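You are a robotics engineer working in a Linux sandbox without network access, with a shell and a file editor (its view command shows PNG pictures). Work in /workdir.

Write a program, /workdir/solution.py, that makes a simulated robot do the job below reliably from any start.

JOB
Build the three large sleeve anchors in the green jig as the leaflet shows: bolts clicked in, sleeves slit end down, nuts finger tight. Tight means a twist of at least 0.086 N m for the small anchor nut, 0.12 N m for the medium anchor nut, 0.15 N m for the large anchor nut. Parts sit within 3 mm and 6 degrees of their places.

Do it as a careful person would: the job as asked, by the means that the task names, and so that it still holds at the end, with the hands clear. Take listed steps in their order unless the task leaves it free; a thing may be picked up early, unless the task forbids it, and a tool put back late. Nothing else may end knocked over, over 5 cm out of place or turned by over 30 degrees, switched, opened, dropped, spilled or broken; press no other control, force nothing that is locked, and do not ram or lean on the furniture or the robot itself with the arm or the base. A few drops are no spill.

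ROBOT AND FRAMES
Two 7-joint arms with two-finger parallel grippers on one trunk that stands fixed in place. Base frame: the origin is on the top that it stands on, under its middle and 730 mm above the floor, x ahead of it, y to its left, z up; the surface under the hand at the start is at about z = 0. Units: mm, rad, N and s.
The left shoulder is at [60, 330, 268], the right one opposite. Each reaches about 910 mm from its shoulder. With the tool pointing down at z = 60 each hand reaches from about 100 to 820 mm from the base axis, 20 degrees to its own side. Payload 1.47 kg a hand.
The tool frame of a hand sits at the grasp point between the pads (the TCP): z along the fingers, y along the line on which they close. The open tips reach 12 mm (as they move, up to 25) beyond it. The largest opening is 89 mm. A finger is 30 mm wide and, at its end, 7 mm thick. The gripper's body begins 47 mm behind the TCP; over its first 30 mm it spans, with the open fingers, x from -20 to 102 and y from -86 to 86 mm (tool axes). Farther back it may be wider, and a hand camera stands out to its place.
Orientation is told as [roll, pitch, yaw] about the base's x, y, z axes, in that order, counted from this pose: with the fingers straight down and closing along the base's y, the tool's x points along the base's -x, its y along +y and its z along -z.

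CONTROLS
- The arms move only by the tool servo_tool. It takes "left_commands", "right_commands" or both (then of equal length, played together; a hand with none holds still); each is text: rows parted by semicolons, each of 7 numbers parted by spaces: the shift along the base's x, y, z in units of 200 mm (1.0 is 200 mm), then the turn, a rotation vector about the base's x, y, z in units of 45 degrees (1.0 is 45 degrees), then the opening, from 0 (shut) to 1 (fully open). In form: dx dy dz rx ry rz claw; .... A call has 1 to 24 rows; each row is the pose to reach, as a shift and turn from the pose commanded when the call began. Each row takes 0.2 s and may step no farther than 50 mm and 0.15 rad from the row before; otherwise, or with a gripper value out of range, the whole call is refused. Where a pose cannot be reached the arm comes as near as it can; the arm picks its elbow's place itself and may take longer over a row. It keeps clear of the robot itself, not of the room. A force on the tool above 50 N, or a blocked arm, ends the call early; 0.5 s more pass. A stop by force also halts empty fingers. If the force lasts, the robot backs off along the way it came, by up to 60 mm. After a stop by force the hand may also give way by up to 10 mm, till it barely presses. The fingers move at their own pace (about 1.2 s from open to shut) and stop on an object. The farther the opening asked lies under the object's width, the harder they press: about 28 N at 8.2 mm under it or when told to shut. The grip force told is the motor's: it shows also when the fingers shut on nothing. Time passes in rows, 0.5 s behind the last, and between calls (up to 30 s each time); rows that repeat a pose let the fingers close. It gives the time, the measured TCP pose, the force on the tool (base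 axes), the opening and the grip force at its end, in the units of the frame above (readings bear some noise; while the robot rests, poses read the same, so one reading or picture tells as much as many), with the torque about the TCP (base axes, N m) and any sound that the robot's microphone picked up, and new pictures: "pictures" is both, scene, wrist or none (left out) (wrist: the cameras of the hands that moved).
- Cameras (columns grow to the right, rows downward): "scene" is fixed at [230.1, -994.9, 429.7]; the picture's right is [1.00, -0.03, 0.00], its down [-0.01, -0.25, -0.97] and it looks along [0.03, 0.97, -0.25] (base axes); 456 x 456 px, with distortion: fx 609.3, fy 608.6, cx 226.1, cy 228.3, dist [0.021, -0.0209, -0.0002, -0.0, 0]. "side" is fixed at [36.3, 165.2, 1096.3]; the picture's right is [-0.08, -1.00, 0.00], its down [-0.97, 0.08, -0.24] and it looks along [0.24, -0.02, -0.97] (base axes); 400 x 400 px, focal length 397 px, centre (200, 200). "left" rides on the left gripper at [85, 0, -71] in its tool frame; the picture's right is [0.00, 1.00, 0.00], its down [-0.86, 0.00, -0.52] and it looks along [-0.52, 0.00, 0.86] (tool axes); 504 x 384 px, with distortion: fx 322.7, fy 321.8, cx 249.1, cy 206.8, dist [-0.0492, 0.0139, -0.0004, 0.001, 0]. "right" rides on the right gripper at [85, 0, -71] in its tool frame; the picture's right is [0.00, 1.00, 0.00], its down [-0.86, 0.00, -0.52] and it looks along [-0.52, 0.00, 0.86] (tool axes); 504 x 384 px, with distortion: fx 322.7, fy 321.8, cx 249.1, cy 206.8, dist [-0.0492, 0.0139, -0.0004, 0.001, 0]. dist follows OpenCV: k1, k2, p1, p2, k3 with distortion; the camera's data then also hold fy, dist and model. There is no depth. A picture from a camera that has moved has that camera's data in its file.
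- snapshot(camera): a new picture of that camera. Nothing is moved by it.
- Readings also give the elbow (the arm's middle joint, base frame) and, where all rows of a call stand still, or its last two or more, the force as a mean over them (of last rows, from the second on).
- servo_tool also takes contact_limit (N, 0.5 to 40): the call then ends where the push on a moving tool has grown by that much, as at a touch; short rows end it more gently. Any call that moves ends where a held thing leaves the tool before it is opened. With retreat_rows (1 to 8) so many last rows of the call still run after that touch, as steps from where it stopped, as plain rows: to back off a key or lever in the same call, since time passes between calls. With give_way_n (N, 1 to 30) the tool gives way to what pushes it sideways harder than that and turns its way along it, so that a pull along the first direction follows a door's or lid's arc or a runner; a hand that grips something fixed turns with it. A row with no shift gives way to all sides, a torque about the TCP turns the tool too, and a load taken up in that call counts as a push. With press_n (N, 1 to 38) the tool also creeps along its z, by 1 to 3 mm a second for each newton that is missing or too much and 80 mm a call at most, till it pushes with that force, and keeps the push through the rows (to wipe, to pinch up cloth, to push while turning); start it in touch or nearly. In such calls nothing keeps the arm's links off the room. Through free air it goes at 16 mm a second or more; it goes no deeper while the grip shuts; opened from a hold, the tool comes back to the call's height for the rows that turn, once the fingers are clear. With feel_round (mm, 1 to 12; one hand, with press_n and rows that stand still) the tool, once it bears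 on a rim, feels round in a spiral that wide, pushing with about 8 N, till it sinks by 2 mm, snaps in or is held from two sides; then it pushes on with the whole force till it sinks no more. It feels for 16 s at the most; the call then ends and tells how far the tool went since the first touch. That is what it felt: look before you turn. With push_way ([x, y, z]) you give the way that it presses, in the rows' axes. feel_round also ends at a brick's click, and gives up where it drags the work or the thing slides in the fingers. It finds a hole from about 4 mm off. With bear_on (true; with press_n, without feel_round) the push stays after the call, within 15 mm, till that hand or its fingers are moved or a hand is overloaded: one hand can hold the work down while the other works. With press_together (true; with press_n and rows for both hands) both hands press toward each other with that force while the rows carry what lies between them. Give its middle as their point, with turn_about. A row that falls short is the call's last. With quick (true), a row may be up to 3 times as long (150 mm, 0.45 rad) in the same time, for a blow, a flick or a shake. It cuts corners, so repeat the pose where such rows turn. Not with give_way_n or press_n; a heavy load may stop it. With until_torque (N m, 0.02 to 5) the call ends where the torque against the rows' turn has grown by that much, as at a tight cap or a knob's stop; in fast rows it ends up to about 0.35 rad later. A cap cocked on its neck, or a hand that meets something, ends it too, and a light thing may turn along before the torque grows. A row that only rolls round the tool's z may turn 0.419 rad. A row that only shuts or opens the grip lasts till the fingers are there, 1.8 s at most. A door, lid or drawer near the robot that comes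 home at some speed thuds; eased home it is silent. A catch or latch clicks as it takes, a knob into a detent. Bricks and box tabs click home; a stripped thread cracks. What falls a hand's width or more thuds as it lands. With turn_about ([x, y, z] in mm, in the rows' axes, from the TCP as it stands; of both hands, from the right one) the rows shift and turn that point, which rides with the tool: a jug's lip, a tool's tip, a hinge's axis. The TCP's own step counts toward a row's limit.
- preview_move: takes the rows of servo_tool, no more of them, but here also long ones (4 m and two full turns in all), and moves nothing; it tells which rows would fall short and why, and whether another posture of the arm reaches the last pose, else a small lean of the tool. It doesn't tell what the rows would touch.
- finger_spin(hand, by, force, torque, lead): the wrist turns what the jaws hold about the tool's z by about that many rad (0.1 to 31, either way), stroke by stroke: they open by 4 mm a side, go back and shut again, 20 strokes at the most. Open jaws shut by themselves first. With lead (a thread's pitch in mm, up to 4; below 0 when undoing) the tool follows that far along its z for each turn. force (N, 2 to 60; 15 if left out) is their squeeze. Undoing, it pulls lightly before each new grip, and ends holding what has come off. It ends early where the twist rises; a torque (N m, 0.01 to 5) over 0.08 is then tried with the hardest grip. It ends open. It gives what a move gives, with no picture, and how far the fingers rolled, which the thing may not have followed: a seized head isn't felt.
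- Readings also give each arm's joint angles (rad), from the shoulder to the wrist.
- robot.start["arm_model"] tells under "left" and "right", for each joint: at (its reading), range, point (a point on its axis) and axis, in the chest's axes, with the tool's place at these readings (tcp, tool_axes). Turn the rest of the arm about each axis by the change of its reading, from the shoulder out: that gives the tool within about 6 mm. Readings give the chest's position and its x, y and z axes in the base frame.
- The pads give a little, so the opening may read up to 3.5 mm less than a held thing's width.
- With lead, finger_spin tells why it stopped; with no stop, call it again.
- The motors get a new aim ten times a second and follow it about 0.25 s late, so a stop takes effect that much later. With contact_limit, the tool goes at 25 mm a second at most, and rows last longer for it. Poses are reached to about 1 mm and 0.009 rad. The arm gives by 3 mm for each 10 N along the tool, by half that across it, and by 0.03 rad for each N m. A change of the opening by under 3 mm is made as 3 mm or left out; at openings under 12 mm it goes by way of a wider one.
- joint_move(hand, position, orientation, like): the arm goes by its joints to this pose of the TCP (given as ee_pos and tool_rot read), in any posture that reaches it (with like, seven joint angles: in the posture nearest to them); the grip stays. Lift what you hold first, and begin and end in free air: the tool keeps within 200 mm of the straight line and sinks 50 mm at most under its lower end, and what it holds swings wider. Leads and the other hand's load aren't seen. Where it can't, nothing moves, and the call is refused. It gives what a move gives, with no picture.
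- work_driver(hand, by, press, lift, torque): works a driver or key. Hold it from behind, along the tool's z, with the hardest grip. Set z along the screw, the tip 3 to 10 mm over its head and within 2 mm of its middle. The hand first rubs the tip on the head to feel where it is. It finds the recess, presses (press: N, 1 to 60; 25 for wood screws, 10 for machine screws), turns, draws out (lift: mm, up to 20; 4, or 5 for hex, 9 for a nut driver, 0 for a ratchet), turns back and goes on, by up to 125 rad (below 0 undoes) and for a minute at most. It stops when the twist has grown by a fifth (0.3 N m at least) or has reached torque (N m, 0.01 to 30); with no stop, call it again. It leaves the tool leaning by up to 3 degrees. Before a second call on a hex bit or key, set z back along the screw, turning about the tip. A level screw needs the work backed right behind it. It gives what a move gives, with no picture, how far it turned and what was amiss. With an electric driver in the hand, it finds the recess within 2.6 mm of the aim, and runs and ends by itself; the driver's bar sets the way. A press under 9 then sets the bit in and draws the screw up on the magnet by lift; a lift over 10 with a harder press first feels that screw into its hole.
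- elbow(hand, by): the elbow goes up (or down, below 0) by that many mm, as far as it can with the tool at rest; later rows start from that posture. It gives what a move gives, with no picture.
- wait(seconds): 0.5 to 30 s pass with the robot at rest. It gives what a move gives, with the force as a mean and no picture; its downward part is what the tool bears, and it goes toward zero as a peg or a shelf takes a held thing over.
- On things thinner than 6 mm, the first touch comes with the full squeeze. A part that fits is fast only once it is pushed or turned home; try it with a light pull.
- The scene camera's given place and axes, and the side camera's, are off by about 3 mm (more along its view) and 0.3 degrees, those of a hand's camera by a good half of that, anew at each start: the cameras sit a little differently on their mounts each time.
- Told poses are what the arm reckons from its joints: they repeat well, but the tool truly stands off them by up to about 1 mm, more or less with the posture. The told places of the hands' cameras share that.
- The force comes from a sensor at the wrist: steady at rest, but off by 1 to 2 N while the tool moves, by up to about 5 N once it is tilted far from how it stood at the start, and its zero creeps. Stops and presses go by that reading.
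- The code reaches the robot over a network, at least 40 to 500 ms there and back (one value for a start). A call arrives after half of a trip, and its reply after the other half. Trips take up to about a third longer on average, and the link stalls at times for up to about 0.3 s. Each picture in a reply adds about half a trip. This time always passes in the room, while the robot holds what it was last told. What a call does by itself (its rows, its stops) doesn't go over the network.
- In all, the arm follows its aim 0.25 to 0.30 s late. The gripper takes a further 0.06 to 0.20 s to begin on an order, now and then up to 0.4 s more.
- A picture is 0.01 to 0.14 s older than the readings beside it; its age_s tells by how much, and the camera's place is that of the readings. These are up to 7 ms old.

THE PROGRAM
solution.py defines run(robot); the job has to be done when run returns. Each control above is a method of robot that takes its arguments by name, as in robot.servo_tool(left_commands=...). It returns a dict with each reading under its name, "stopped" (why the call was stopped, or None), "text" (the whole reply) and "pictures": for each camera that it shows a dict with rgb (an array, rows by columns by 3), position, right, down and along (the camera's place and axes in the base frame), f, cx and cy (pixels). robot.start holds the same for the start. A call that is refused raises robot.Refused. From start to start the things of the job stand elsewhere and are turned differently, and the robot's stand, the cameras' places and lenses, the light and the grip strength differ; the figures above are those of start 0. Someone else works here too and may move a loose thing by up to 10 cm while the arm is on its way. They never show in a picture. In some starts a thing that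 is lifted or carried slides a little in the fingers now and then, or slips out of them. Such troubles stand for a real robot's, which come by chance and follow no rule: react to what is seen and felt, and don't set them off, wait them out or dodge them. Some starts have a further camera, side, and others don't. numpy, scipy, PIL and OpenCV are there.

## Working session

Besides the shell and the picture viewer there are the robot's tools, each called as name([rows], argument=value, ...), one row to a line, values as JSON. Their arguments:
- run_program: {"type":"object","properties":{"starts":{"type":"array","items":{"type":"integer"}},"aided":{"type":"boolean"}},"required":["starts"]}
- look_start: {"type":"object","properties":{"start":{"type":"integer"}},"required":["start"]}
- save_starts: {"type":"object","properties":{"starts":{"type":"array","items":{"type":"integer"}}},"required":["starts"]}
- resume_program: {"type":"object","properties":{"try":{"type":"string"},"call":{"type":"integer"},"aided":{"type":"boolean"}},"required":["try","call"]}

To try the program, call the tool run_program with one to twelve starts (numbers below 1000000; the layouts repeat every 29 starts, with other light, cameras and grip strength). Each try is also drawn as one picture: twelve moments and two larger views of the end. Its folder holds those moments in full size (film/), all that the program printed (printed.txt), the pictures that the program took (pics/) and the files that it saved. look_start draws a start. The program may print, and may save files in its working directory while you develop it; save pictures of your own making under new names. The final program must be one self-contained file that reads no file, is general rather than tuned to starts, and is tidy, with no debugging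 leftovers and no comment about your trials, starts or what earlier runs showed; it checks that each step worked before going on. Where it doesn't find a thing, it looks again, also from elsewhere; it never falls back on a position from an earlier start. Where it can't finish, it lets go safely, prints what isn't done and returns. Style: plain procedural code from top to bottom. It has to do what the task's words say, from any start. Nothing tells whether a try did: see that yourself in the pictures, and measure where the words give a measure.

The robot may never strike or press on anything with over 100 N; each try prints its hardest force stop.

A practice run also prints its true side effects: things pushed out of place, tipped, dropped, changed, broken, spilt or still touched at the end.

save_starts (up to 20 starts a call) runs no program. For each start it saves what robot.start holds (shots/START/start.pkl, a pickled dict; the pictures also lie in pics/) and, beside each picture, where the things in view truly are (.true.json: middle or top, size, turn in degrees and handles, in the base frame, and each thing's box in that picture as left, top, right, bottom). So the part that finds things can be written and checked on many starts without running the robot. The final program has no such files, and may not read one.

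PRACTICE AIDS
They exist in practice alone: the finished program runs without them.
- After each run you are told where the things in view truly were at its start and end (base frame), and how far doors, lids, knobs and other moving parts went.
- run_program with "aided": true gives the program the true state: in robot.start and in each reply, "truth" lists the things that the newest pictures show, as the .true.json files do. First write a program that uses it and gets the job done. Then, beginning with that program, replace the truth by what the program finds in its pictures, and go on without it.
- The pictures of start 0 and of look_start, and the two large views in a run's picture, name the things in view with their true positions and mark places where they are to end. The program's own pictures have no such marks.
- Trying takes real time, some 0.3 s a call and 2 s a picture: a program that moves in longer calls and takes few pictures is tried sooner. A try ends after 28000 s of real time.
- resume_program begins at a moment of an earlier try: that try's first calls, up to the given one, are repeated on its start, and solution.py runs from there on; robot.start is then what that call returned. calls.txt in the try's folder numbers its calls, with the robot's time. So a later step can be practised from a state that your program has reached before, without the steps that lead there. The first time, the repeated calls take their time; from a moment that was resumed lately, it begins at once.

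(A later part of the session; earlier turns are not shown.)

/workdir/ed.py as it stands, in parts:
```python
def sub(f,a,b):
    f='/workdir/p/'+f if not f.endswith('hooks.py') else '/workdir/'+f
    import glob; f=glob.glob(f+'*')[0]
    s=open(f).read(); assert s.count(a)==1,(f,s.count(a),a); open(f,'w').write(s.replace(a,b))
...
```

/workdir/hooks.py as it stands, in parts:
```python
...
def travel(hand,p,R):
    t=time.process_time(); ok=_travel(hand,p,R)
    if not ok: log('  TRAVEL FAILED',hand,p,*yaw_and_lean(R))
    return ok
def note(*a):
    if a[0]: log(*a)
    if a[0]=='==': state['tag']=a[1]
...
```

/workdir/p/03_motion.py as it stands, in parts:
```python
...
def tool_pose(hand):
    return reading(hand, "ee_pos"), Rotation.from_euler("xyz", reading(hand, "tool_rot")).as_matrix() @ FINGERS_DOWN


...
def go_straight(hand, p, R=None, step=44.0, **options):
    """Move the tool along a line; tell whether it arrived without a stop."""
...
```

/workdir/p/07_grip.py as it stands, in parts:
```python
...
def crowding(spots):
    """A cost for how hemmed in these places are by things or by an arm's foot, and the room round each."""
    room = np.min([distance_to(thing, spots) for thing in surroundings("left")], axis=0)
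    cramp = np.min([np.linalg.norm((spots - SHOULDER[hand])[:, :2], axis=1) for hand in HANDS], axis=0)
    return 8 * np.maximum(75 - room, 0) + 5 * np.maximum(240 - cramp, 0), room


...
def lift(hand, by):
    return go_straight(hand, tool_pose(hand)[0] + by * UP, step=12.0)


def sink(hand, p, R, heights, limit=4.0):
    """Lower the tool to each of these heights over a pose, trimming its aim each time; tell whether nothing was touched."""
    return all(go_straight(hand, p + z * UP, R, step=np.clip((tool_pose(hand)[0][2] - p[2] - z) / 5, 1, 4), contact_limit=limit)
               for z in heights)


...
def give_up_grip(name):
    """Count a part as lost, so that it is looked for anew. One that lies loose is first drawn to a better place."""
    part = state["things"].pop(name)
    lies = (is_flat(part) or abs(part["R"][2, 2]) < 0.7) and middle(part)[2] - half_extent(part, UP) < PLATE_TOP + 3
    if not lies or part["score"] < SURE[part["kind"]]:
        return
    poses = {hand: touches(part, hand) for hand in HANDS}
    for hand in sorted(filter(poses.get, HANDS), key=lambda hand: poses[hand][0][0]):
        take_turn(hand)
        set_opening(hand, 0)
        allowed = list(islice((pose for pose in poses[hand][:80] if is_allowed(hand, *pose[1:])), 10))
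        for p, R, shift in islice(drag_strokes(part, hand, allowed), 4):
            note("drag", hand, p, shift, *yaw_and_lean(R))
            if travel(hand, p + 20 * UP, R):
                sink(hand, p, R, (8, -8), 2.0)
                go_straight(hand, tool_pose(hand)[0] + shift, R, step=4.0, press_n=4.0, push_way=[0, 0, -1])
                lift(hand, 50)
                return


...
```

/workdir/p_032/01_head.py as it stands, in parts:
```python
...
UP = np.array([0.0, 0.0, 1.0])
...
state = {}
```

```bash
cd /workdir && cat p/01_head.py p/02_geom.py p/03_motion.py
```

```text
"""Build three sleeve anchors in the green jig: bolts, then sleeves, washers and nuts.

Things are found by matching their outlines to the edges in the hand cameras' pictures.
A thing is a dict with its name, its shape, the middle of its foot (p) and its axes (R).
Units are mm, rad and N, in the base frame.
"""
from itertools import islice, product

import cv2
import numpy as np
from scipy.optimize import least_squares
from scipy.spatial.transform import Rotation

HANDS = ("left", "right")
KINDS = ("bolt", "sleeve", "washer", "nut")
SIZES = ("large", "medium", "small")
FIXTURES = ("stand", "shoulder", "room", "leaflet")
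BASES = ("jig", "bolt board", "washer board")
UP = np.array([0.0, 0.0, 1.0])
FINGERS_DOWN = np.diag([-1.0, 1.0, -1.0])
FULL_OPENING = 89.0
SIDE = {"left": 1, "right": -1}
SHOULDER = {"left": np.array([60.0, 330.0, 268.0]), "right": np.array([60.0, -330.0, 268.0])}

THREAD = {"small": 12.0, "medium": 16.0, "large": 20.0}
PITCH = {"small": 1.75, "medium": 2.0, "large": 2.5}
CONE = {"small": 17.0, "medium": 21.0, "large": 26.0}
WIDTH = {"bolt": THREAD,
         "sleeve": {"small": 16.0, "medium": 20.0, "large": 25.0},
         "washer": {"small": 24.0, "medium": 30.0, "large": 37.0},
         "nut": {"small": 19.0, "medium": 24.0, "large": 30.0}}
HEIGHT = {"bolt": {"small": 90.0, "medium": 105.0, "large": 120.0},
          "sleeve": {"small": 58.0, "medium": 70.0, "large": 82.0},
          "washer": {"small": 3.0, "medium": 3.0, "large": 3.0},
          "nut": {"small": 10.0, "medium": 13.0, "large": 16.0}}
SEAT_PLACE = {"small": 85.0, "medium": 0.0, "large": -85.0}
SEAT_WIDTH = {"small": 33.5, "medium": 37.5, "large": 43.0}
ROW_PLACE = {"small": 1, "medium": -1, "large": 0}
ROW_STEP = {"bolt": 55.0, "washer": 66.0}
ROW_SIDE = 35.0
PLATE_TOP, SEAT_FLOOR, SEAT_TOP, BOARD_TOP, RACK_TOP = 12.0, 14.0, 30.0, 9.0, 29.0
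SURE = {"bolt": 0.55, "sleeve": 0.6, "washer": 0.75, "nut": 0.68}
LIKELY = {"bolt": 0.35, "sleeve": 0.35, "washer": 0.45, "nut": 0.4}
CLOSE = {"bolt": 0.3, "sleeve": 0.4, "washer": 0.55, "nut": 0.4}
TWIST = {"small": 0.15, "medium": 0.2, "large": 0.25}
SEATED = 0.5
CONE_HEIGHT = 18.0
SPARE = 14.0
ATTEMPTS = 20
MOST_STRETCH = 660.0
PITCHES = (0, 0.15, -0.15, 0.3, -0.3, 0.5, -0.5, 0.65, -0.65, 0.78, -0.78, 1.1, -1.1, 1.57, -1.57, 2.35, -2.35)
SWEEPS = ((300.0, 270.0, 0.0, 0.0), (260.0, 250.0, 70.0, 0.4), (340.0, 300.0, 35.0, -0.4), (220.0, 330.0, -35.0, 0.8))

state = {}


# ---------------------------------------------------------------- geometry

def turn(vector):
    return Rotation.from_rotvec(vector).as_matrix()


def turn_vector(matrix):
    return Rotation.from_matrix(matrix).as_rotvec()


def wrap(angle, middle=0.0):
    return (angle - middle + np.pi) % (2 * np.pi) - np.pi + middle


def heading(vector):
    return np.arctan2(vector[1], vector[0])


def level(angle):
    """The level unit vector with this heading."""
    return np.array([np.cos(angle), np.sin(angle), 0.0])


def swing_between(a, b):
    """The shortest turn that takes the unit vector a to b."""
    axis = np.cross(a, b)
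    return axis / max(np.linalg.norm(axis), 1e-9) * np.arctan2(np.linalg.norm(axis), a @ b)


def angle_between(a, b):
    return np.arccos(np.clip(a @ b, -1, 1))


def attitude(yaw, lean=(0, 0, 0)):
    """The axes of a tool that points down at this yaw and is then leant."""
    return turn(lean) @ turn(yaw * UP) @ FINGERS_DOWN


def yaw_and_lean(R):
    lean = swing_between(-UP, R[:, 2])
    return heading((turn(-lean) @ R @ FINGERS_DOWN)[:, 0]), lean


def box(x0, x1, y0, y1, z0, z1):
    return "prism", np.array([[x0, y0], [x1, y0], [x1, y1], [x0, y1]], float), z0, z1


def rod(x, y, width, z0, z1, bore=0.0):
    return "round", np.array([x, y, width / 2, width / 2, bore / 2]), z0, z1


def part_shape(kind, size):
    """Solids in the part's own frame; z runs from its foot to its top."""
    width, height, thread = WIDTH[kind][size], HEIGHT[kind][size], THREAD[size]
    if kind == "bolt":
        cone = "round", np.array([0, 0, CONE[size] / 2, width / 2 + 1.5, 0]), 0.0, CONE_HEIGHT
        return [cone, ("round", np.array([0, 0, 0.49 * width, 0.45 * width, 0]), CONE_HEIGHT, height)]
    if kind == "nut":
        corners = np.array([level(a)[:2] for a in np.radians(np.arange(30, 390, 60))]) * width / np.sqrt(3)
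        return [("prism", corners, 0.03 * width, height - 0.03 * width), rod(0, 0, 0, 0, height, thread + 0.6)]
    return [rod(0, 0, width, 0, height, thread + 1)]


def jig_shape():
    """The plate, the screwed tabs at its ends, and the seats."""
    return [box(-35, 35, -125, 125, 0, PLATE_TOP), box(-12, 12, 125, 147, 0, 7), box(-12, 12, -147, -125, 0, 7)] + [
        rod(0, SEAT_PLACE[size], SEAT_WIDTH[size], PLATE_TOP, SEAT_TOP, CONE[size] + 4) for size in SIZES]


def board_shape(kind):
    """The board that holds the bolts in a rack, or the one that holds the washers on pegs."""
    places = [(ROW_PLACE[size] * ROW_STEP[kind], THREAD[size]) for size in SIZES]
    if kind == "washer":
        return [box(-105, 105, -70, 70, 0, BOARD_TOP)] + [rod(x, ROW_SIDE, width, 20, 22) for x, width in places]
    return [box(-95, 95, -70, 70, 0, BOARD_TOP), box(-79, 79, 13, 57, BOARD_TOP, RACK_TOP)] + [
        rod(x, -ROW_SIDE, width - 3, BOARD_TOP, RACK_TOP) for x, width in places]


def make_thing(name, shape, p=(0, 0, 0), yaw=0.0):
    return {"name": name, "shape": shape, "p": np.array(p, float), "R": turn(yaw * UP)}


def make_part(kind, size, p=(0, 0, 0), yaw=0.0):
    return dict(make_thing(f"{size} {kind}", part_shape(kind, size), p, yaw), kind=kind, size=size,
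                width=WIDTH[kind][size], height=HEIGHT[kind][size])


def middle(thing):
    return thing["p"] + thing["R"][:, 2] * thing.get("height", 0) / 2


def is_flat(part):
    return part["kind"] in ("washer", "nut")


def half_extent(part, way):
    """How far a part reaches from its middle in this direction."""
    along = abs(part["R"][:, 2] @ way)
    return along * part["height"] / 2 + np.sqrt(max(1 - along ** 2, 0)) * part["width"] / 2


def top_of(part):
    return middle(part)[2] + half_extent(part, UP)


def in_frame(thing, p, R):
    """The thing as seen from a frame with this origin and these axes."""
    return dict(thing, p=(thing["p"] - p) @ R, R=R.T @ thing["R"])


def out_of_frame(thing, p, R):
    return dict(thing, p=p + R @ thing["p"], R=R @ thing["R"])


def segment(a, b, spacing):
    """Points along a straight edge, with the edge's direction at each."""
    length = np.linalg.norm(b - a)
    count = int(np.clip(length / spacing, 2, 24))
    along = (np.arange(count)[:, None] + 0.5) / count
    return np.hstack([a + (b - a) * along, np.tile((b - a) / length, (count, 1))])


def prism_edges(corners, z0, z1, eye):
    edges = []
    sides = np.roll(corners, -1, 0) - corners
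    facing = sides[:, 1] * (eye[0] - corners[:, 0]) > sides[:, 0] * (eye[1] - corners[:, 1])
    for i, (corner, side) in enumerate(zip(corners, sides)):
        for z, open_end in ((z0, eye[2] < z0), (z1, eye[2] > z1)):
            if open_end or facing[i]:
                edges.append(segment(np.append(corner, z), np.append(corner + side, z), 2.5))
        if facing[i] != facing[i - 1]:
            edges.append(segment(np.append(corner, z0), np.append(corner, z1), 4.0))
    return edges


def round_edges(numbers, z0, z1, eye):
    x, y, r0, r1, bore = numbers
    angles = np.arange(28) * np.pi / 14
    out = np.stack([np.cos(angles), np.sin(angles), 0 * angles], 1)
    around = np.cross(UP, out)
    sight = eye[:2] - (x, y)
    edges = []
    for z, other, radius, open_end in ((z0, z1, r0, eye[2] < z0), (z1, z0, r1, eye[2] > z1)):
        if radius:
            rim = np.hstack([(x, y, z) + radius * out, around])
            edges.append(rim[open_end | (out[:, :2] @ sight > radius)])
        if bore:
            rim = np.hstack([(x, y, z) + bore * out, around])
            through = bore * out[:, :2] + (sight - bore * out[:, :2]) * (other - z) / (eye[2] - z + 1e-9)
            edges.append(rim[open_end | (np.hypot(*through.T) < bore) & (abs(eye[2] - z) > z1 - z0)])
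    if r0 and np.hypot(*sight) > 1.5 * r0:
        for sign in (-1, 1):
            side = level(heading(sight) + sign * np.arccos(r1 / np.hypot(*sight)))
            edges.append(segment((x, y, z0) + r0 * side, (x, y, z1) + r1 * side, 4.0))
    return edges


def outline(thing, eye):
    """Points on the edges that a camera at eye sees of a thing, and the edges' directions."""
    p, R = thing["p"], thing["R"]
    eye, edges = (eye - p) @ R, []
    for form, numbers, z0, z1 in thing["shape"]:
        edges += (prism_edges if form == "prism" else round_edges)(numbers, z0, z1, eye)
    edges = np.vstack(edges)
    if thing.get("kind") == "bolt":
        near_rim = (edges[:, :2] @ eye[:2] > 0) & (np.hypot(*edges[:, :2].T) > thing["width"] / 2)
        edges = edges[near_rim | (abs(edges[:, 2] - CONE_HEIGHT) > 0.1)]
    edges = edges[edges[:, 2] >= thing.get("hidden_below", -1e9)]
    return p + edges[:, :3] @ R.T, edges[:, 3:] @ R.T


def distance_to(thing, points):
    """How far points lie outside a thing (below 0 inside it)."""
    local = (points - thing["p"]) @ thing["R"]
    nearest = np.full(local.shape[:-1], np.inf)
    for form, numbers, z0, z1 in thing["shape"]:
        if form == "prism":
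            sides = np.roll(numbers, -1, 0) - numbers
            normals = sides[:, ::-1] * (1, -1) / np.hypot(*sides.T)[:, None]
            across = (local[..., :2] @ normals.T - (numbers * normals).sum(1)).max(-1)
        else:
            across = np.hypot(local[..., 0] - numbers[0], local[..., 1] - numbers[1]) - numbers[2]
        along = np.maximum(z0 - local[..., 2], local[..., 2] - z1)
        outside = np.hypot(np.maximum(across, 0), np.maximum(along, 0))
        nearest = np.minimum(nearest, outside + np.minimum(np.maximum(across, along), 0))
    return nearest


def leaflet_at(p, yaw):
    """The leaflet's sloping face; p is the middle of its foot."""
    leaflet = make_thing("leaflet", [box(-210, 210, 0, 305, -2, 0)], p, yaw)
    return dict(leaflet, R=leaflet["R"] @ turn([np.radians(60), 0, 0]))


def tip_reach(opening):
    """How far the fingertips stand beyond the tool's centre point."""
    return np.interp(opening, [0, 8, 22, 36, 53, 89], [24.5, 25.2, 25.4, 24.6, 22.5, 12.8])


# ---------------------------------------------------------------- the arms

def act(control, **arguments):
    """Call a control and keep its readings."""
    state["reply"] = getattr(state["robot"], control)(**arguments)
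    state["clicked"] |= any(line.startswith("heard") and ("snap" in line or "click" in line)
                            for line in state["reply"]["text"].splitlines())
    return state["reply"]


def reading(hand, name):
    return np.array(state["reply"][f"{hand}_{name}"], float)


def tool_pose(hand):
    return reading(hand, "ee_pos"), Rotation.from_euler("xyz", reading(hand, "tool_rot")).as_matrix() @ FINGERS_DOWN


def opening_of(hand):
    return float(reading(hand, "grip_width"))


def rows_for(hand, poses):
    p0, R0 = tool_pose(hand)
    claw = state["opening"][hand] / FULL_OPENING
    rows = [[*(p - p0) / 200, *turn_vector(R @ R0.T) / (np.pi / 4), claw] for p, R in poses]
    return {f"{hand}_commands": "; ".join(" ".join(f"{value:.5f}" for value in row) for row in rows)}


def straight(start, end, step=44.0):
    (p0, R0), (p1, R1) = start, end
    twist = turn_vector(R1 @ R0.T)
    count = int(np.ceil(max(np.linalg.norm(p1 - p0) / step, np.linalg.norm(twist) / 0.12, 1)))
    return [(p0 + (p1 - p0) * k / count, turn(twist * k / count) @ R0) for k in range(1, count + 1)]


def go_straight(hand, p, R=None, step=44.0, **options):
    """Move the tool along a line; tell whether it arrived without a stop."""
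    start = tool_pose(hand)
    poses = straight(start, (p, start[1] if R is None else R), step)
    for first in range(0, len(poses), 24):
        batch = poses[first:first + 24]
        if act("servo_tool", **rows_for(hand, batch), **options)["stopped"]:
            return False
        if np.linalg.norm(tool_pose(hand)[0] - batch[-1][0]) > 12:
            return False
    return True


def set_opening(hand, opening):
    """Open or shut the fingers, and tell the width that they came to."""
    state["opening"][hand] = float(np.clip(opening, 0, FULL_OPENING))
    act("servo_tool", **rows_for(hand, [tool_pose(hand)]))
    return opening_of(hand)


def arm_pose(hand, joints):
    """The tool's place and axes at these joint angles, and each joint's place and axis."""
    model = state["arms"][hand]
    R, shift, points, axes = np.eye(3), state["chest"], [], []
    turns = turn(np.array(model["axis"]) * (joints - model["at"])[:, None])
    for joint_turn, point, axis in zip(turns, model["point"], model["axis"]):
        points.append(R @ point + shift)
        axes.append(R @ axis)
        R = R @ joint_turn
        shift = points[-1] - R @ point
    return R @ model["tcp"] + shift, R @ np.transpose(model["tool_axes"]), np.array(points), np.array(axes)


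def posture(hand, p, R):
    """Joint angles for this pose of the tool with the elbow straight up, or None if it is out of reach."""
    wrist = p - 247 * R[:, 2] - SHOULDER[hand]
    roll = wrap(yaw_and_lean(R)[0] - heading(wrist) - np.pi)
    if np.linalg.norm(wrist) > 720 or np.hypot(*wrist[:2]) < 110:
        return None
    joints = np.array([-SIDE[hand] * heading(wrist), 0, 0, 1.9, 0, 1.3, SIDE[hand] * roll])
    used = [0, 1, 3, 4, 5, 6]
    low, high = np.transpose(state["arms"][hand]["range"])
    for _ in range(20):
        at, axes_at, points, axes = arm_pose(hand, joints)
        error = np.append(p - at, 300 * turn_vector(R @ axes_at.T))
        if np.linalg.norm(error) < 0.5:
            fold = 0.02 + 0.22 * np.sin(joints[4]) ** 2  # a rolled forearm meets the upper arm sooner
            spare = np.array([0.1, 0.05, 0.1, fold, 0.1, 0.1, 0.15])
            return joints if np.all((low + spare < joints) & (joints < high - spare)) and joints[3] > 0.45 else None
        rates = np.hstack([np.cross(axes, at - points), 300 * axes])[used].T
        step = np.linalg.solve(rates.T @ rates + 30 * np.eye(6), rates.T @ error)
        joints[used] += step * min(1, 0.5 / abs(step).max())
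    return None


def go_by_joints(hand, p, R, joints, splits=3):
    """Go to a pose by the joints; where the arm finds no way, lead it there by halves."""
    orientation = Rotation.from_matrix(R @ FINGERS_DOWN).as_euler("xyz")
    try:
        reply = act("joint_move", hand=hand, position=p.tolist(), orientation=orientation.tolist(), like=joints.tolist())
    except state["robot"].Refused:
        half = (reading(hand, "joint angles") + joints) / 2
        stops = ((*arm_pose(hand, half)[:2], half), (p, R, joints))
        return splits > 0 and all(go_by_joints(hand, *stop, splits - 1) for stop in stops)
    return not reply["stopped"] and np.linalg.norm(tool_pose(hand)[0] - p) < 5


# ---------------------------------------------------------------- keeping clear

def finger_boxes(opening):
    """Boxes round the fingers and their links, in the tool frame."""
    gap, tip = opening / 2, tip_reach(opening)
    steps = ((15, 7.5, tip - 22, tip), (15, 14, tip - 48, tip - 22), (18, 41, -77, tip - 48))
    return [box(-half, half, *sorted((side * gap, side * (gap + thick))), z0, z1)
            for half, thick, z0, z1 in steps for side in (-1, 1)]


def skin(solid, spacing):
    """Points all over a box."""
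    _, corners, z0, z1 = solid
    low, high = np.append(corners[0], z0), np.append(corners[2], z1)
    lines = [np.linspace(a, b, int((b - a) / spacing) + 2) for a, b in zip(low, high)]
    points = np.stack(np.meshgrid(*lines), -1).reshape(-1, 3)
    return points[((points == low) | (points == high)).any(1)]


def hand_points(opening, held=None):
    """Points on the hand, its camera, the wrist and what it holds, in the tool frame."""
    fingers = finger_boxes(opening)
    knuckles = box(-12, 12, -66 - opening / 8, 66 + opening / 8, -85, -42)
    body = [box(-26, 26, -45, 45, -80, -45), box(-58, 38, -52, 52, -160, -78), box(-48, 48, -48, 48, -290, -160),
            box(64, 106, -20, 20, -100, -55), box(35, 85, -10, 10, -150, -90), knuckles]
    points = [skin(solid, spacing) for solid, spacing in zip(fingers + body, [8] * 4 + [11] * 4 + [24, 11, 16, 12])]
    if held:
        half = held["width"] / 2
        points.append(held["p"] + skin(box(-half, half, -half, half, 0, held["height"]), 15) @ held["R"].T)
    return np.vstack(points)


def stand():
    """The robot's mast and the feet of its arms."""
    mast = [rod(0, 0, 104, 0, 90), box(-100, 72, -32, 32, 80, 110), box(-100, 18, -20, 20, 100, 700)]
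    return make_thing("stand", mast + [rod(60, y, width, 0, top) for y in (330, -330) for width, top in ((128, 12), (96, 300))])


def surroundings(hand):
    """What a hand has to keep clear of: the robot itself, the room and all known things."""
    side = -SIDE[hand]
    other_shoulder = [box(-30, 125, *sorted((side * 205, side * 385)), 200, 560), rod(60, side * 330, 135, 75, 200)]
    return [stand(), make_thing("shoulder", other_shoulder), state["room"], *state["things"].values()]


def room_round(jig_y):
    """The walls at the bench's left end and back, and the other job at its right end."""
    return make_thing("room", [box(-900, 900, jig_y + 600, 2000, 0, 2000), box(730, 2000, -2000, 2000, 0, 2000),
                               box(200, 900, -2000, jig_y - 660, 0, 280)])


def gaps(points, things):
    """How near these points come to each of the things."""
    return np.array([distance_to(thing, points).min() for thing in things])


def elbow_is_free(hand, joints):
    points = arm_pose(hand, joints)[2]
    leaflet = [thing for thing in state["things"].values() if thing["name"] == "leaflet"]
    return gaps(points[3:4], [state["room"]])[0] > 110 and gaps(points[4:7], [state["room"], *leaflet]).min() > 65


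def usable_posture(hand, p, R):
    joints = posture(hand, p, R)
    return joints if joints is not None and elbow_is_free(hand, joints) else None


def glide(hand, p, R):
    """Go to a pose along a straight line, if that is free. Tell whether the tool got there."""
    things, points = surroundings(hand), hand_points(opening_of(hand), state["held"])
    bodies = [at + points @ axes.T for at, axes in straight(tool_pose(hand), (p, R), 15.0)]
    if any(gaps(body, things).min() < 3 or body[:, 2].min() < 10 for body in bodies):
        return False
    return go_straight(hand, p, R, step=15.0, contact_limit=8.0) and np.linalg.norm(tool_pose(hand)[0] - p) < 3


def go_to(hand, p, R, joints):
    """Go by the joints. Close to the robot itself only straight moves are allowed: glide there, or back out first."""
    if go_by_joints(hand, p, R, joints):
        return True
    if state["reply"]["stopped"]:
        return False
    note("glide", tool_pose(hand)[0], p)
    if np.linalg.norm(tool_pose(hand)[0] - p) < 150 and glide(hand, p, R):
        return True
    at, axes = tool_pose(hand)
    note("back out", at)
    return glide(hand, at - 70 * axes[:, 2], axes) and go_by_joints(hand, p, R, joints, 0)


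def is_allowed(hand, p, R):
    """Ask the robot whether it lets the hand take this pose."""
    text = state["robot"].preview_move(**rows_for(hand, [(p, R)]))["text"]
    note("preview", p, *yaw_and_lean(R), text[-150:])
    return "every row is in reach" in text or "another posture" in text


def travel(hand, p, R):
    """Take the tool through free air to this pose, going up and over things where that is needed."""
    things, points = surroundings(hand), hand_points(opening_of(hand), state["held"])
    goal = usable_posture(hand, p, R)
    if goal is None:
        return False
    start = (*tool_pose(hand), reading(hand, "joint angles"))

    def room_at(joints):
        at, axes = arm_pose(hand, joints)[:2]
        body = at + points @ axes.T
        return np.append(gaps(body, things), body[:, 2].min() - 80)

    wanted = np.minimum(18, np.minimum(room_at(start[2]), room_at(goal)) - 3)

    def is_free(a, b):
        steps = np.linspace(a[2], b[2], int(abs(a[2] - b[2]).max() / 0.15 + np.linalg.norm(a[0] - b[0]) / 30) + 3)[1:-1]
        return all((room_at(joints) >= wanted).all() and elbow_is_free(hand, joints) for joints in steps)

    def ways_out(end, roundabout):
        inward = 0.4 * (SHOULDER[hand] + (330, 0, 0) - end[0]) * (1, 1, 0)
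        steps = [(rise * UP + pull * inward, 0.0) for rise in (40, 100, 180, 280) for pull in (0, 1)]
        if roundabout:
            steps += [(rise * UP + 90 * level(angle), roll)
                      for rise, angle, roll in product((100, 200), range(6), (0, -1.5, 1.5))]
        ways = [(0, [])]
        for shift, roll in steps:
            stop = (end[0] + shift, turn(roll * UP) @ end[1])
            stop += (usable_posture(hand, *stop),)
            if stop[2] is not None and is_free(end, stop):
                ways.append((shift[2] + 60 * (shift[:2].any() + abs(roll)), [stop]))
        return ways

    end = (p, R, goal)
    if is_free(start, end):
        return go_to(hand, *end)
    for roundabout in (False, True):
        pairs = product(ways_out(start, roundabout), ways_out(end, roundabout))
        for (_, up), (_, down) in sorted(pairs, key=lambda pair: pair[0][0] + pair[1][0]):
            if is_free((up or [start])[0], (down or [end])[0]):
                return all(go_to(hand, *stop) for stop in up + down + [end])
    return False


def park(hand):
    """Hold a hand high over its own shoulder's side, clear of the work and of the other arm."""
    return travel(hand, SHOULDER[hand] + (400, 0, 450), attitude(np.pi, (0, -1, 0)))


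def take_turn(hand):
    """Only one arm works at a time."""
    if state["active"] not in (None, hand) and not park(state["active"]):
        raise RuntimeError(f"the {state['active']} arm cannot get out of the way")
    state["active"] = hand
```

```bash
cd /workdir && cat p/08_build.py; cat ex.py; cat mk.sh mkfinal.sh ed.py
```

```text
# ---------------------------------------------------------------- building

def push_to_click(hand, p, R, most):
    """Push down over this pose in small steps till something clicks, gives way, or the push has grown to this force."""
    rest, start = reading(hand, "contact_force")[2], tool_pose(hand)[0][2]
    for _ in range(14):
        missing, z = most - (reading(hand, "contact_force")[2] - rest), tool_pose(hand)[0][2]
        if state["clicked"] or missing < 2 or z < start - 5:
            break
        go_straight(hand, p * (1, 1, 0) + (z - min(0.25 * missing, 2.0)) * UP, R, step=0.7, contact_limit=30.0)
    note("push", state["clicked"], most - missing, z - start)


def press_bolt(hand, size):
    """Press on a bolt that stands in its seat with the shut fingertips. Tell whether it clicked in."""
    bolt = final_place("bolt", size, hand)
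    p = bolt["p"] + (bolt["height"] + tip_reach(0)) * UP
    set_opening(hand, 0)
    choices = [(strain(hand, p, attitude(yaw)), hand, p + 15 * UP, attitude(yaw)) for yaw in np.arange(12) * np.pi / 6]
    pose = best_pose(choices, hand_points(0), 20)
    if not (pose and travel(*pose)):
        return False
    sink(hand, p, pose[2], (8, -3), 3.0)
    note("top", tool_pose(hand)[0] - p)
    push_to_click(hand, p, pose[2], 42.0)
    lift(hand, 30)
    return state["clicked"]


def ease(hand):
    """Yield to what pushes the tool sideways, and take some of the weight off."""
    go_straight(hand, tool_pose(hand)[0] + 0.15 * reading(hand, "contact_force") * (1, 1, 2))


def feel_in(hand):
    """Feel round on a rim or on the bolt's end till the held part finds its way."""
    act("servo_tool", **rows_for(hand, [tool_pose(hand)] * 2), press_n=7.0, feel_round=4.0, push_way=[0, 0, -1])
    ease(hand)


def enter(hand, p, R, entry):
    """Bring the held part past the rim or end that lies this high above its place, feeling for the way if it catches."""
    for _ in range(2):
        if lower(hand, p[2] + entry - 8, 3.0, 1.0) or not holds(hand):
            return True
        note("caught", tool_pose(hand)[0] - p - entry * UP)
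        feel_in(hand)
        note("felt", tool_pose(hand)[0] - p - entry * UP)
        if tool_pose(hand)[0][2] < p[2] + entry - 7 or not holds(hand):
            return True
        go_straight(hand, p + (entry + 6) * UP, R, step=5.0)
    return False


def slide_home(hand, z):
    """Lower the held part till it rests at about this height of the tool, yielding sideways where it binds."""
    for _ in range(4):
        if not holds(hand) or tool_pose(hand)[0][2] < z + 5 or lower(hand, z + 4, 6.0, 3.0):
            break
        note("binds", tool_pose(hand)[0][2] - z, reading(hand, "contact_force"))
        ease(hand)
    if holds(hand):
        lower(hand, z - 3, 3.0, 1.0)
    note("home", tool_pose(hand)[0][2] - z)


def screw_on(hand, p, entry):
    """Centre the held nut on its bolt and spin it down. Tell whether it came tight."""
    size = state["held"]["size"]
    lower(hand, p[2] + entry - 9, 3.0, 0.7)
    note("nut on", tool_pose(hand)[0] - p - entry * UP)
    if not holds(hand):
        return False
    feel_in(hand)
    note("felt", tool_pose(hand)[0] - p - entry * UP, reading(hand, "contact_force"))
    centre = tool_pose(hand)[0] * (1, 1, 0)
    for _ in range(7):
        before = tool_pose(hand)[0][2]
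        reply = act("finger_spin", hand=hand, by=12.0, lead=PITCH[size], torque=TWIST[size])
        at, axes = tool_pose(hand)
        note("spun", at - p, reply["stopped"])
        if "twist" in (reply["stopped"] or ""):
            return True
        if at[2] > max(before - 1, p[2] + entry - 2):
            break
        go_straight(hand, centre + max(at[2], p[2] + 1) * UP, attitude(yaw_and_lean(axes)[0]), step=3.0)
    return False


def hanging_on(goal, entry, views):
    """A washer or nut as the views show it, if it hangs aslant on the bolt's end; else None."""
    fits = []
    for angle, spin in product(np.arange(8) * np.pi / 4, (0, 0.5)):
        axis = turn(0.6 * np.cross(UP, level(angle))) @ UP
        centre = goal["p"] + entry * UP + 0.15 * goal["width"] * level(angle) + 0.2 * goal["height"] * axis
        fits.append(fit_freely(with_axis(goal, axis, centre, spin), views, 3.0))
    aslant = [part for part in fits if part["score"] > 0.72 and part["R"][2, 2] < 0.98]
    return max(aslant, key=lambda part: part["score"], default=None)


def seen_at_seat(goal, entry, views):
    """A part as the views best show it: in its place, or stuck higher up."""
    is_nut = goal["kind"] == "nut"
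    rises = np.outer(np.arange(0, entry + 2, 0.5), (0, 0, 1, 0, 0, 0))
    guesses = [dict(goal, R=turn(spin * UP)) for spin in np.radians([0, 20, 40] if is_nut else [0])]
    guesses += [moved_by(guess, rises[match(guess, views, rises).argmax()]) for guess in guesses]
    return max((fit(guess, views, np.diag([1, 1, 1, 0, 0, 0.2 * is_nut])) for guess in guesses), key=lambda part: part["score"])


def sits(hand, goal, entry):
    """Look from up to four sides whether a part is in its place. One that is stuck is kept in mind, to be taken off."""
    things, name = state["things"], goal["name"]
    things[name] = goal
    top = SEAT_FLOOR + HEIGHT["bolt"][goal["size"]]
    views = [look(hand)]
    for aside in (0, np.pi / 2, 0):
        views += side_look(hand, goal["p"], top, heading(tool_pose(hand)[1][:, 0]) + aside)
        seen = right_way_up(seen_at_seat(goal, entry, views), views)
        note("sits", name, seen["p"] - goal["p"], seen["score"])
        if seen["score"] > SEATED and np.linalg.norm(seen["p"] - goal["p"]) < 3:
            things[name] = seen
            return True
    things[name] = seen if seen["score"] > SEATED else is_flat(goal) and hanging_on(goal, entry, views)
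    if not things[name]:
        del things[name]
    return False


def carry_to_seat(hand, entry):
    """Bring the held part beside its place and check the hold. Tell the tool's final pose, or None if the hold won't do."""
    for _ in range(3):
        held = state["held"]
        pose = holds(hand) and fitting_pose(hand, held)
        if not pose:
            return None
        _, p, R = pose
        above = p + (entry + 30) * UP
        if not ((travel(hand, above - 35 * level(heading(R[:, 0])), R) or travel(hand, above, R)) and check_hold(hand)):
            return None
        if state["held"] is held:
            return p, R
    return None


def build_in(hand):
    """Carry the held part to its place and fit it. Tell whether it sits there."""
    kind, size = state["held"]["kind"], state["held"]["size"]
    goal = final_place(kind, size, hand)
    entry = entry_of(goal)
    pose = carry_to_seat(hand, entry)
    if pose is None:
        return False
    p, R = pose
    note("aim", p, *yaw_and_lean(R))
    state["clicked"], tight = False, True
    if go_straight(hand, p + (entry + 18) * UP, R, step=12.0):
        sink(hand, p, R, entry + np.array([12, 7, 3]))
    if kind == "nut":
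        tight = screw_on(hand, p, entry)
    elif holds(hand):
        if not enter(hand, p, R, entry):
            lift(hand, 25)
            return False
        slide_home(hand, p[2])
        if kind == "bolt" and holds(hand):
            push_to_click(hand, p, R, 30.0)
    let_go(hand, max(p[2] + 60 - tool_pose(hand)[0][2], 30))
    if kind != "bolt":
        return sits(hand, goal, entry) and tight
    if not state["clicked"]:
        if not sits(hand, goal, entry):
            return False
        if not (press_bolt(hand, size) or press_bolt(hand, size)):
            raise RuntimeError(f"the {size} bolt does not click in")
    state["things"][goal["name"]] = goal
    return True


def survey(round_number):
    """Look over the whole bench, each time from somewhat other places, and find what lies there."""
    jig, views = state["things"]["jig"], []
    x, z, shift, slant = SWEEPS[round_number % len(SWEEPS)]
    for hand in sorted(HANDS, key=lambda hand: hand != state["active"]):
        own = [] if hand in state["jig"] else learn_camera(hand, jig)
        own += sweep_bench(hand, jig, x, z, shift, slant)
        if hand not in state["jig"] and not calibrate(hand, own, jig):
            raise RuntimeError(f"the {hand} camera does not show the jig's seats")
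        views += own
    state["things"]["jig"] = state["jig"]["left"]
    leaflet = find_leaflet(views, jig)
    if leaflet and leaflet["score"] > 0.6:
        state["things"]["leaflet"] = leaflet
    take_stock(views + state.pop("close views", []))
    note("stock", *[f"{name}:{thing.get('score', 0):.2f}" for name, thing in state["things"].items()])
    state["surveys"] = round_number + 1


def build(name):
    """Get one part into its place, trying again after a miss, a slip or a drop."""
    state["failed"], state["tried"] = [], []
    for _ in range(ATTEMPTS):
        note("==", name)
        if name not in state["things"]:
            survey(state["surveys"])
            continue
        hand = pick_up(name)
        if hand and build_in(hand):
            state["built"].add(name)
            return
        if state["held"] and holds(hand):
            state["tried"].append((hand, pitch_of(state["held"])))
            set_down(hand)
        if state["held"]:
            note("SLIPPED")
            let_go(hand, 0)
    raise RuntimeError(f"the {name} could not be put in its place")


def awkwardness(name):
    """Parts that stand upright go first; that makes room round the others."""
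    return round(1 - abs(state["things"][name]["R"][2, 2]), 1) if name in state["things"] else 2


def withdraw():
    """Put down whatever is still held, and take the working hand away."""
    hand = state["active"]
    if state["held"]:
        lower(hand, 20.0, 3.0, 4.0)
        let_go(hand, 70)
    if hand:
        park(hand)


def run(robot):
    begin(robot)
    try:
        jig = locate_jig()
        state["things"]["jig"], state["room"] = jig, room_round(jig["p"][1])
        survey(0)
        for kind in KINDS:
            for name in sorted((f"{size} {kind}" for size in SIZES), key=awkwardness):
                build(name)
    except (RuntimeError, robot.Refused) as trouble:
        names = [f"{size} {kind}" for kind in KINDS for size in SIZES]
        print(f"Stopped: {trouble}. Not done:", ", ".join(name for name in names if name not in state["built"]))
    withdraw()


CFG={643.4: (-30, 'small sleeve', ['large bolt', 'medium bolt', 'small bolt', 'large sleeve', 'medium sleeve'], {'left': [-2.41866923974431, 1.2172374401678496, 1.6432045263290393, -0.00107419008147144, -0.004854204375489335, 0.0014201909995750536], 'right': [-0.022864640823633396, 1.229370879225021, 0.571407699796184, 0.0008360541148157545, -0.002922500886979453, 0.0003879665745354977]}, 'l'), 1075.3: (-30, 'large nut', ['large bolt', 'medium bolt', 'small bolt', 'large sleeve', 'medium sleeve', 'small sleeve', 'large washer', 'medium washer', 'small washer', 'medium nut', 'small nut'], {'left': [-0.7678113367088798, 1.7926722640211974, 3.1200630379666956, 0.0018750248568999931, -0.004074243236837174, -0.0004872973503917871], 'right': [0.6548567354208519, 0.054800395138589066, 3.467224383531327, 0.0009190432659144189, 0.0012069429864502179, 0.0006586901055212764]}, 'r')}
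def run(robot):
    begin(robot); jy,name,built,mount,h=CFG[min(CFG,key=lambda t:abs(t-robot.start['t']))]
    jig=make_thing('jig',jig_shape(),(290,jy,0)); state['room']=room_round(jy); state['things']['jig']=jig
    state['jig']={k:jig for k in HANDS}; state['mount']={k:np.array(v) for k,v in mount.items()}; state['opening']={k:opening_of(k) for k in HANDS}
    state['active']='left' if h=='l' else 'right'
    for n in built: z,k=n.split(); state['things'][n]=final_place(k,z,'left'); state['built'].add(n)
    state["surveys"]=1; globals()["ATTEMPTS"]=9
    try: build(name)
    except RuntimeError as e: print(e)
    except Exception:
        import traceback; log(traceback.format_exc())
    withdraw()
cd /workdir; cat p/0*.py hooks.py $1 > solution.py; python3 -m pyflakes solution.py 2>/dev/null | grep -v redefinition; python3 -m py_compile solution.py
cd /workdir; cat p/0*.py | grep -v '^\s*note(' | python3 -c "import sys;print(sys.stdin.read().rstrip())" > solution.py; python3 -m py_compile solution.py
def sub(f,a,b):
    f='/workdir/p/'+f if not f.endswith('hooks.py') else '/workdir/'+f
    import glob; f=glob.glob(f+'*')[0]
    s=open(f).read(); assert s.count(a)==1,(f,s.count(a),a); open(f,'w').write(s.replace(a,b))
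def func(f,name,new):
    import glob,re; f=glob.glob('/workdir/p/'+f+'*')[0]; s=open(f).read()
    m=re.search(r'^def '+name+r'\(.*?\n\n\n',s,re.S|re.M); assert m,name
    open(f,'w').write(s[:m.start()]+(new.strip('\n')+'\n\n\n' if new.strip() else '')+s[m.end():])
```

```bash
cd /workdir && python3 - <<'E'
from ed import *
sub('07','''            if travel(hand, p + 20 * UP, R):
                sink(hand, p, R, (8, -8), 2.0)
''','''            if travel(hand, p + 15 * UP - 50 * R[:, 2], R):
                if go_straight(hand, p + 4 * UP - 6 * R[:, 2], R, step=5.0, contact_limit=4.0):
                    sink(hand, p, R, (3, -8), 2.0)
                note("touch", tool_pose(hand)[0] - p, state["reply"]["stopped"])
''')
sub('07','''                lift(hand, 50)
                return
''','''                note("dragged", tool_pose(hand)[0] - p, state["reply"]["stopped"])
                go_straight(hand, tool_pose(hand)[0] + 15 * UP - 50 * R[:, 2], step=12.0)
                return
''')
E
sh mk.sh ex.py; cat pv.sh; cat hooks.py
```

```text
grep -v "^  #\|^  pic\|^stock" runs/$1/log.txt | sed -E "s/ [a-z ]*:? ?row 1 \(row 1: (the arm would meet)?//; s/no clear posture reaches the last pose from here/NOCLEAR/; s/the robot's body/body/; s/, /,/g; s/; it does with.*/ TURN/" | cut -c1-${2:-150}
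import pickle, time
_log=open('log.txt','w')
def log(*a):
    _log.write(' '.join(str(np.round(x,2).tolist() if isinstance(x,(np.ndarray,np.floating,float)) else x) for x in a)+'\n'); _log.flush()
_act=act
def act(control,**kw):
    try: r=_act(control,**kw)
    except state['robot'].Refused as e:
        state['calls']=state.get('calls',0)+1; log('  REFUSED',control,kw.get('position'),str(e)[:300]); raise
    h=kw.get('hand') or ('left' if 'left_commands' in kw else 'right' if 'right_commands' in kw else state.get('active') or 'left')
    state['calls']=state.get('calls',0)+1
    ex=[l[:260].split('; the commanded')[0].replace('the force on the tool changed by as much as was asked','touch') for l in r['text'].split('\n') if not l.startswith(("head pan",'left_','right_','chest','t:','left joints','right joints','stops so far','left joint','right joint'))]
    log('  #%d'%state['calls'],control[:6],h[0],{k:(round(v,2) if isinstance(v,float) else v) for k,v in kw.items() if 'commands' not in k and k not in('hand','position','orientation','like')} or '','t',r['t'],r[h+'_ee_pos'],r[h+'_tool_rot'],'F',r[h+'_contact_force'],'T',r[h+'_wrist_torque'],'w',r[h+'_grip_width'],r[h+'_gripper_force'],*ex)
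    return r
def look(hand):
    state['calls']=state.get('calls',0)+1
    r=state['robot'].snapshot(camera=hand); p=r['pictures'][hand]; q=dict(p); q['rgb']=cv2.imencode('.png',p['rgb'])[1]
    state['npic']=state.get('npic',-1)+1
    q.update(tag=state.get('tag'),hand=hand,truth=r.get('truth'),pose=tool_pose(hand),width=float(reading(hand,'grip_width')),joints=state['reply'][hand+'_joint angles'],elbow=state['reply'][hand+'_elbow'],mount=state['mount'][hand])
    with open('pics.pkl','ab') as f: pickle.dump(q,f)
    log('  pic',state['npic'],state.get('tag'))
    v=make_view(p,hand,tool_pose(hand),float(reading(hand,'grip_width'))); v['truth']=r.get('truth'); return v
_travel=travel
def travel(hand,p,R):
    t=time.process_time(); ok=_travel(hand,p,R)
    if not ok: log('  TRAVEL FAILED',hand,p,*yaw_and_lean(R))
    return ok
def note(*a):
    if a[0]: log(*a)
    if a[0]=='==': state['tag']=a[1]
_survey=survey
def survey(n):
    t=state.get('tag'); state['tag']='survey' if n==0 else 'survey%d'%n; _survey(n); state['tag']=t
_locate_jig=locate_jig
def locate_jig():
    state['tag']='high'; return _locate_jig()
_run=run
def run(robot):
    try: _run(robot)
    except Exception:
        import traceback; log(traceback.format_exc()); raise
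    import resource; log('END',sorted(state['built']),resource.getrusage(0).ru_maxrss//1024,'MB')
```

resume_program(try="032_start137", call=338)

```text
start 137: the program ran to its end; ended at 1111 s after 422 calls; force stops 0; side effects: none; picture: runs/041_start137/film.png
truly, at the start (base frame, mm): small slit sleeve middle [162.0, 200.0, 29.0], turned -100.0 degrees; small anchor washer middle [231.0, -358.0, 19.0], turned -89.0 degrees; medium slit sleeve middle [519.0, 310.0, 35.0], turned 176.0 degrees; medium anchor washer middle [227.0, -226.0, 19.0], turned -89.0 degrees; large slit sleeve middle [242.0, 191.0, 50.0], turned 167.0 degrees; large anchor washer middle [229.0, -292.0, 19.0], turned -89.0 degrees; small cone bolt middle [345.0, 195.0, 54.0], turned -90.0 degrees; small anchor nut middle [170.0, -85.0, 5.0], turned 137.0 degrees; medium cone bolt middle [345.0, 305.0, 62.0], turned -90.0 degrees; medium anchor nut middle [478.0, -329.0, 6.0], turned 163.0 degrees; large cone bolt middle [345.0, 250.0, 69.0], turned -90.0 degrees; large anchor nut middle [380.0, 14.0, 8.0], turned -141.0 degrees; sleeve anchor leaflet middle [537.0, -74.0, 133.0], turned -95.0 degrees; bolt and sleeve board middle [310.0, 250.0, 15.0], turned -90.0 degrees; nut and washer board middle [194.0, -292.0, 11.0], turned -89.0 degrees
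truly, at the end (base frame, mm): small slit sleeve middle [19.0, 194.0, 8.0], turned 109.0 degrees; small anchor washer middle [231.0, -358.0, 19.0], turned -89.0 degrees; medium slit sleeve middle [290.0, -30.0, 67.0], turned 116.0 degrees; medium anchor washer middle [227.0, -226.0, 19.0], turned -89.0 degrees; large slit sleeve middle [290.0, -115.0, 73.0], turned 31.0 degrees; large anchor washer middle [229.0, -292.0, 19.0], turned -89.0 degrees; small cone bolt middle [290.0, 55.0, 59.0], turned -104.0 degrees; small anchor nut middle [170.0, -85.0, 5.0], turned 137.0 degrees; medium cone bolt middle [290.0, -30.0, 67.0], turned -136.0 degrees; medium anchor nut middle [478.0, -329.0, 6.0], turned 163.0 degrees; large cone bolt middle [290.0, -115.0, 74.0], turned -139.0 degrees; large anchor nut middle [380.0, 14.0, 8.0], turned -141.0 degrees
the small sleeve could not be put in its place
```

```bash
cd /workdir && sh pv.sh 041_start137 | grep -v "^preview" | head -80; grep -c preview runs/041_start137/log.txt
```

```text
== small sleeve
== small sleeve
NO GRIP [66.13,251.18,7.33] [0.94,0.33,0.0]
drag right [124.22,255.51,35.74] [-63.64,-63.64,0.0] -2.62 [0.82,0.47,-0.0]
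touch [0.78,-0.51,-2.14] stopped in row 5 (right hand): the force on the tool changed by as much as was asked; the commanded pose now lies on the row'
dragged [-63.52,-64.11,-11.24] None
== small sleeve
== small sleeve
NO GRIP [53.28,246.33,7.2] [0.94,0.33,-0.03]
drag left [66.36,242.84,38.63] [-63.64,-63.64,0.0] 1.05 [0.35,0.61,-0.0]
touch [0.24,-0.44,-1.33] stopped in row 4 (left hand): the force on the tool changed by as much as was asked; the commanded pose now lies on the row's
dragged [-63.66,-63.64,-1.43] None
== small sleeve
== small sleeve
NO GRIP [-8.07,184.91,6.95] [0.94,0.33,0.01]
drag left [19.32,194.4,43.89] [-63.64,-63.64,0.0] 0.52 [0.28,-0.48,0.0]
  TRAVEL FAILED left [-3.32,181.34,101.51] 0.52 [0.28,-0.48,0.0]
drag left [19.32,194.4,43.89] [-77.94,-45.0,0.0] 0.52 [0.28,-0.48,0.0]
  TRAVEL FAILED left [-3.32,181.34,101.51] 0.52 [0.28,-0.48,0.0]
drag left [19.3,194.35,40.78] [-86.93,-23.29,0.0] 2.62 [0.26,-0.15,0.0]
  TRAVEL FAILED left [11.91,181.55,103.55] 2.62 [0.26,-0.15,0.0]
drag left [19.3,194.35,40.78] [-90.0,0.0,0.0] 2.62 [0.26,-0.15,0.0]
  TRAVEL FAILED left [11.91,181.55,103.55] 2.62 [0.26,-0.15,0.0]
drag right [7.68,187.68,36.96] [-63.64,-63.64,0.0] -1.05 [0.43,-0.74,0.0]
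  TRAVEL FAILED right [-24.85,168.9,84.96] -1.05 [0.43,-0.74,0.0]
drag right [13.78,191.21,39.97] [-77.94,-45.0,0.0] -1.05 [0.28,-0.48,0.0]
  TRAVEL FAILED right [-8.85,178.14,97.59] -1.05 [0.28,-0.48,0.0]
drag right [19.33,194.34,40.78] [-86.93,-23.29,0.0] 0.0 [0.3,-0.0,0.0]
  TRAVEL FAILED right [19.33,179.56,103.55] 0.0 [0.3,-0.0,0.0]
drag right [19.33,194.34,40.78] [-90.0,0.0,0.0] 0.0 [0.3,-0.0,0.0]
  TRAVEL FAILED right [19.33,179.56,103.55] 0.0 [0.3,-0.0,0.0]
== small sleeve
== small sleeve
NO GRIP [-8.6,184.4,6.99] [0.94,0.35,-0.01]
drag left [18.59,194.42,43.32] [-63.64,-63.64,0.0] 0.52 [0.28,-0.48,0.0]
  TRAVEL FAILED left [-4.04,181.36,100.95] 0.52 [0.28,-0.48,0.0]
drag left [18.59,194.42,43.32] [-77.94,-45.0,0.0] 0.52 [0.28,-0.48,0.0]
  TRAVEL FAILED left [-4.04,181.36,100.95] 0.52 [0.28,-0.48,0.0]
drag left [18.57,194.37,40.22] [-86.93,-23.29,0.0] 2.62 [0.26,-0.15,0.0]
  TRAVEL FAILED left [11.18,181.57,102.98] 2.62 [0.26,-0.15,0.0]
drag left [18.57,194.37,40.22] [-90.0,0.0,0.0] 2.62 [0.26,-0.15,0.0]
  TRAVEL FAILED left [11.18,181.57,102.98] 2.62 [0.26,-0.15,0.0]
drag right [6.95,187.71,36.4] [-63.64,-63.64,0.0] -1.05 [0.43,-0.74,0.0]
  TRAVEL FAILED right [-25.58,168.92,84.4] -1.05 [0.43,-0.74,0.0]
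drag right [13.05,191.23,39.4] [-77.94,-45.0,0.0] -1.05 [0.28,-0.48,0.0]
  TRAVEL FAILED right [-9.58,178.16,97.03] -1.05 [0.28,-0.48,0.0]
drag right [18.6,194.36,40.22] [-86.93,-23.29,0.0] 0.0 [0.3,-0.0,0.0]
  TRAVEL FAILED right [18.6,179.58,102.98] 0.0 [0.3,-0.0,0.0]
drag right [18.6,194.36,40.22] [-90.0,0.0,0.0] 0.0 [0.3,-0.0,0.0]
  TRAVEL FAILED right [18.6,179.58,102.98] 0.0 [0.3,-0.0,0.0]
== small sleeve
251
```

View /workdir/runs/041_start137/film.png

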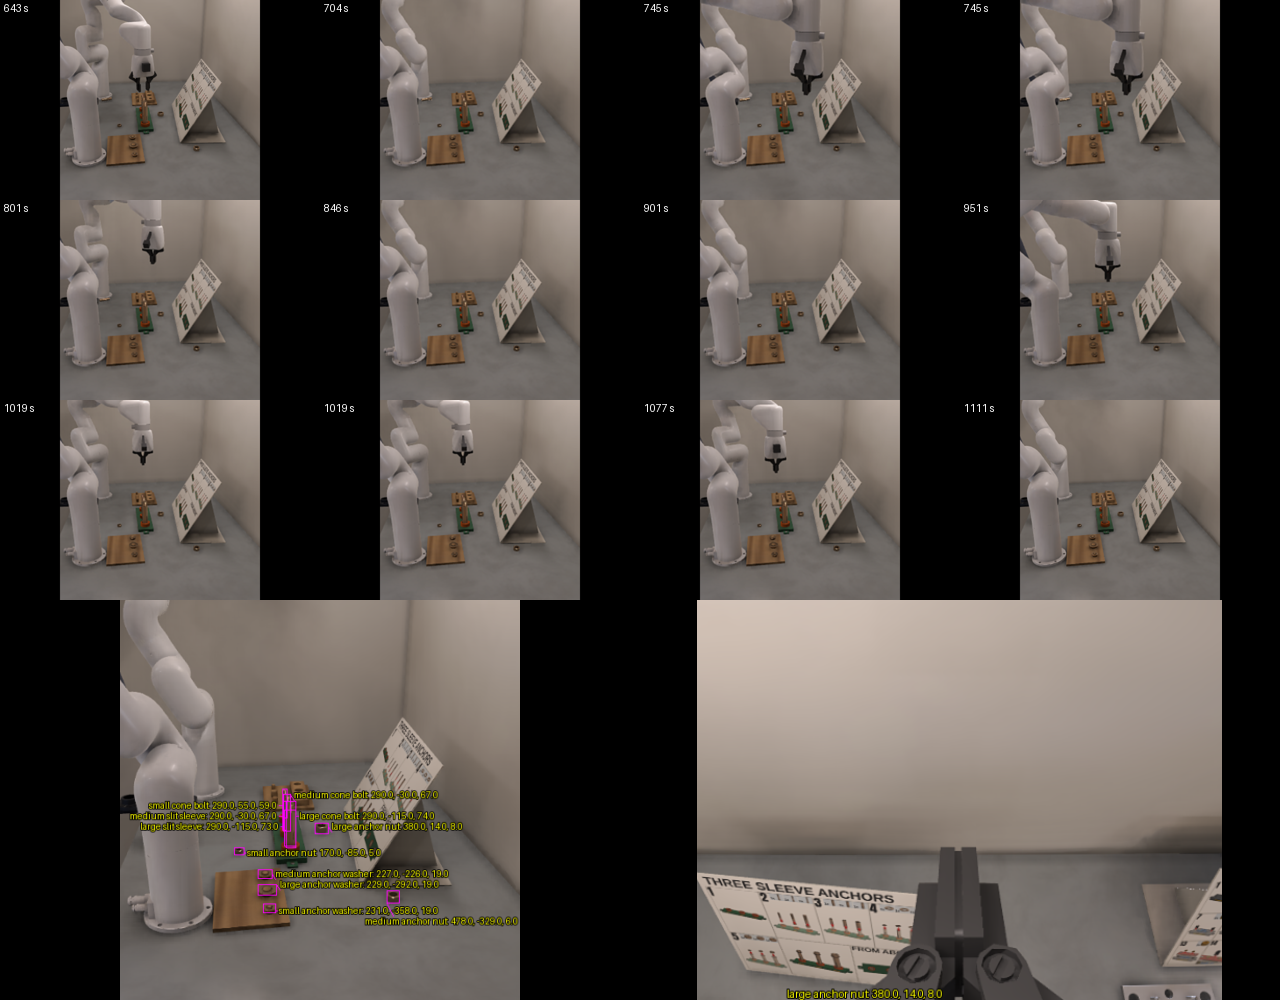

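```bash
cd /workdir && python3 - <<'E'
from ed import *
sub('07','''    """A cost for how hemmed in these places are by things or by an arm's foot, and the room round each."""
''','''    """A cost for how hemmed in these places are by things or by the robot itself, and the room round each."""
''')
sub('07','''    return 8 * np.maximum(75 - room, 0) + 5 * np.maximum(240 - cramp, 0), room
''','''    return 8 * np.maximum(75 - room, 0) + 5 * np.maximum(240 - cramp, 0) + 12 * np.maximum(150 - spots[:, 0], 0), room
''')
E
sed -i 's/globals()\["ATTEMPTS"\]=9/globals()["ATTEMPTS"]=14/' ex.py; sh mk.sh ex.py
```

```text
(no output)
```

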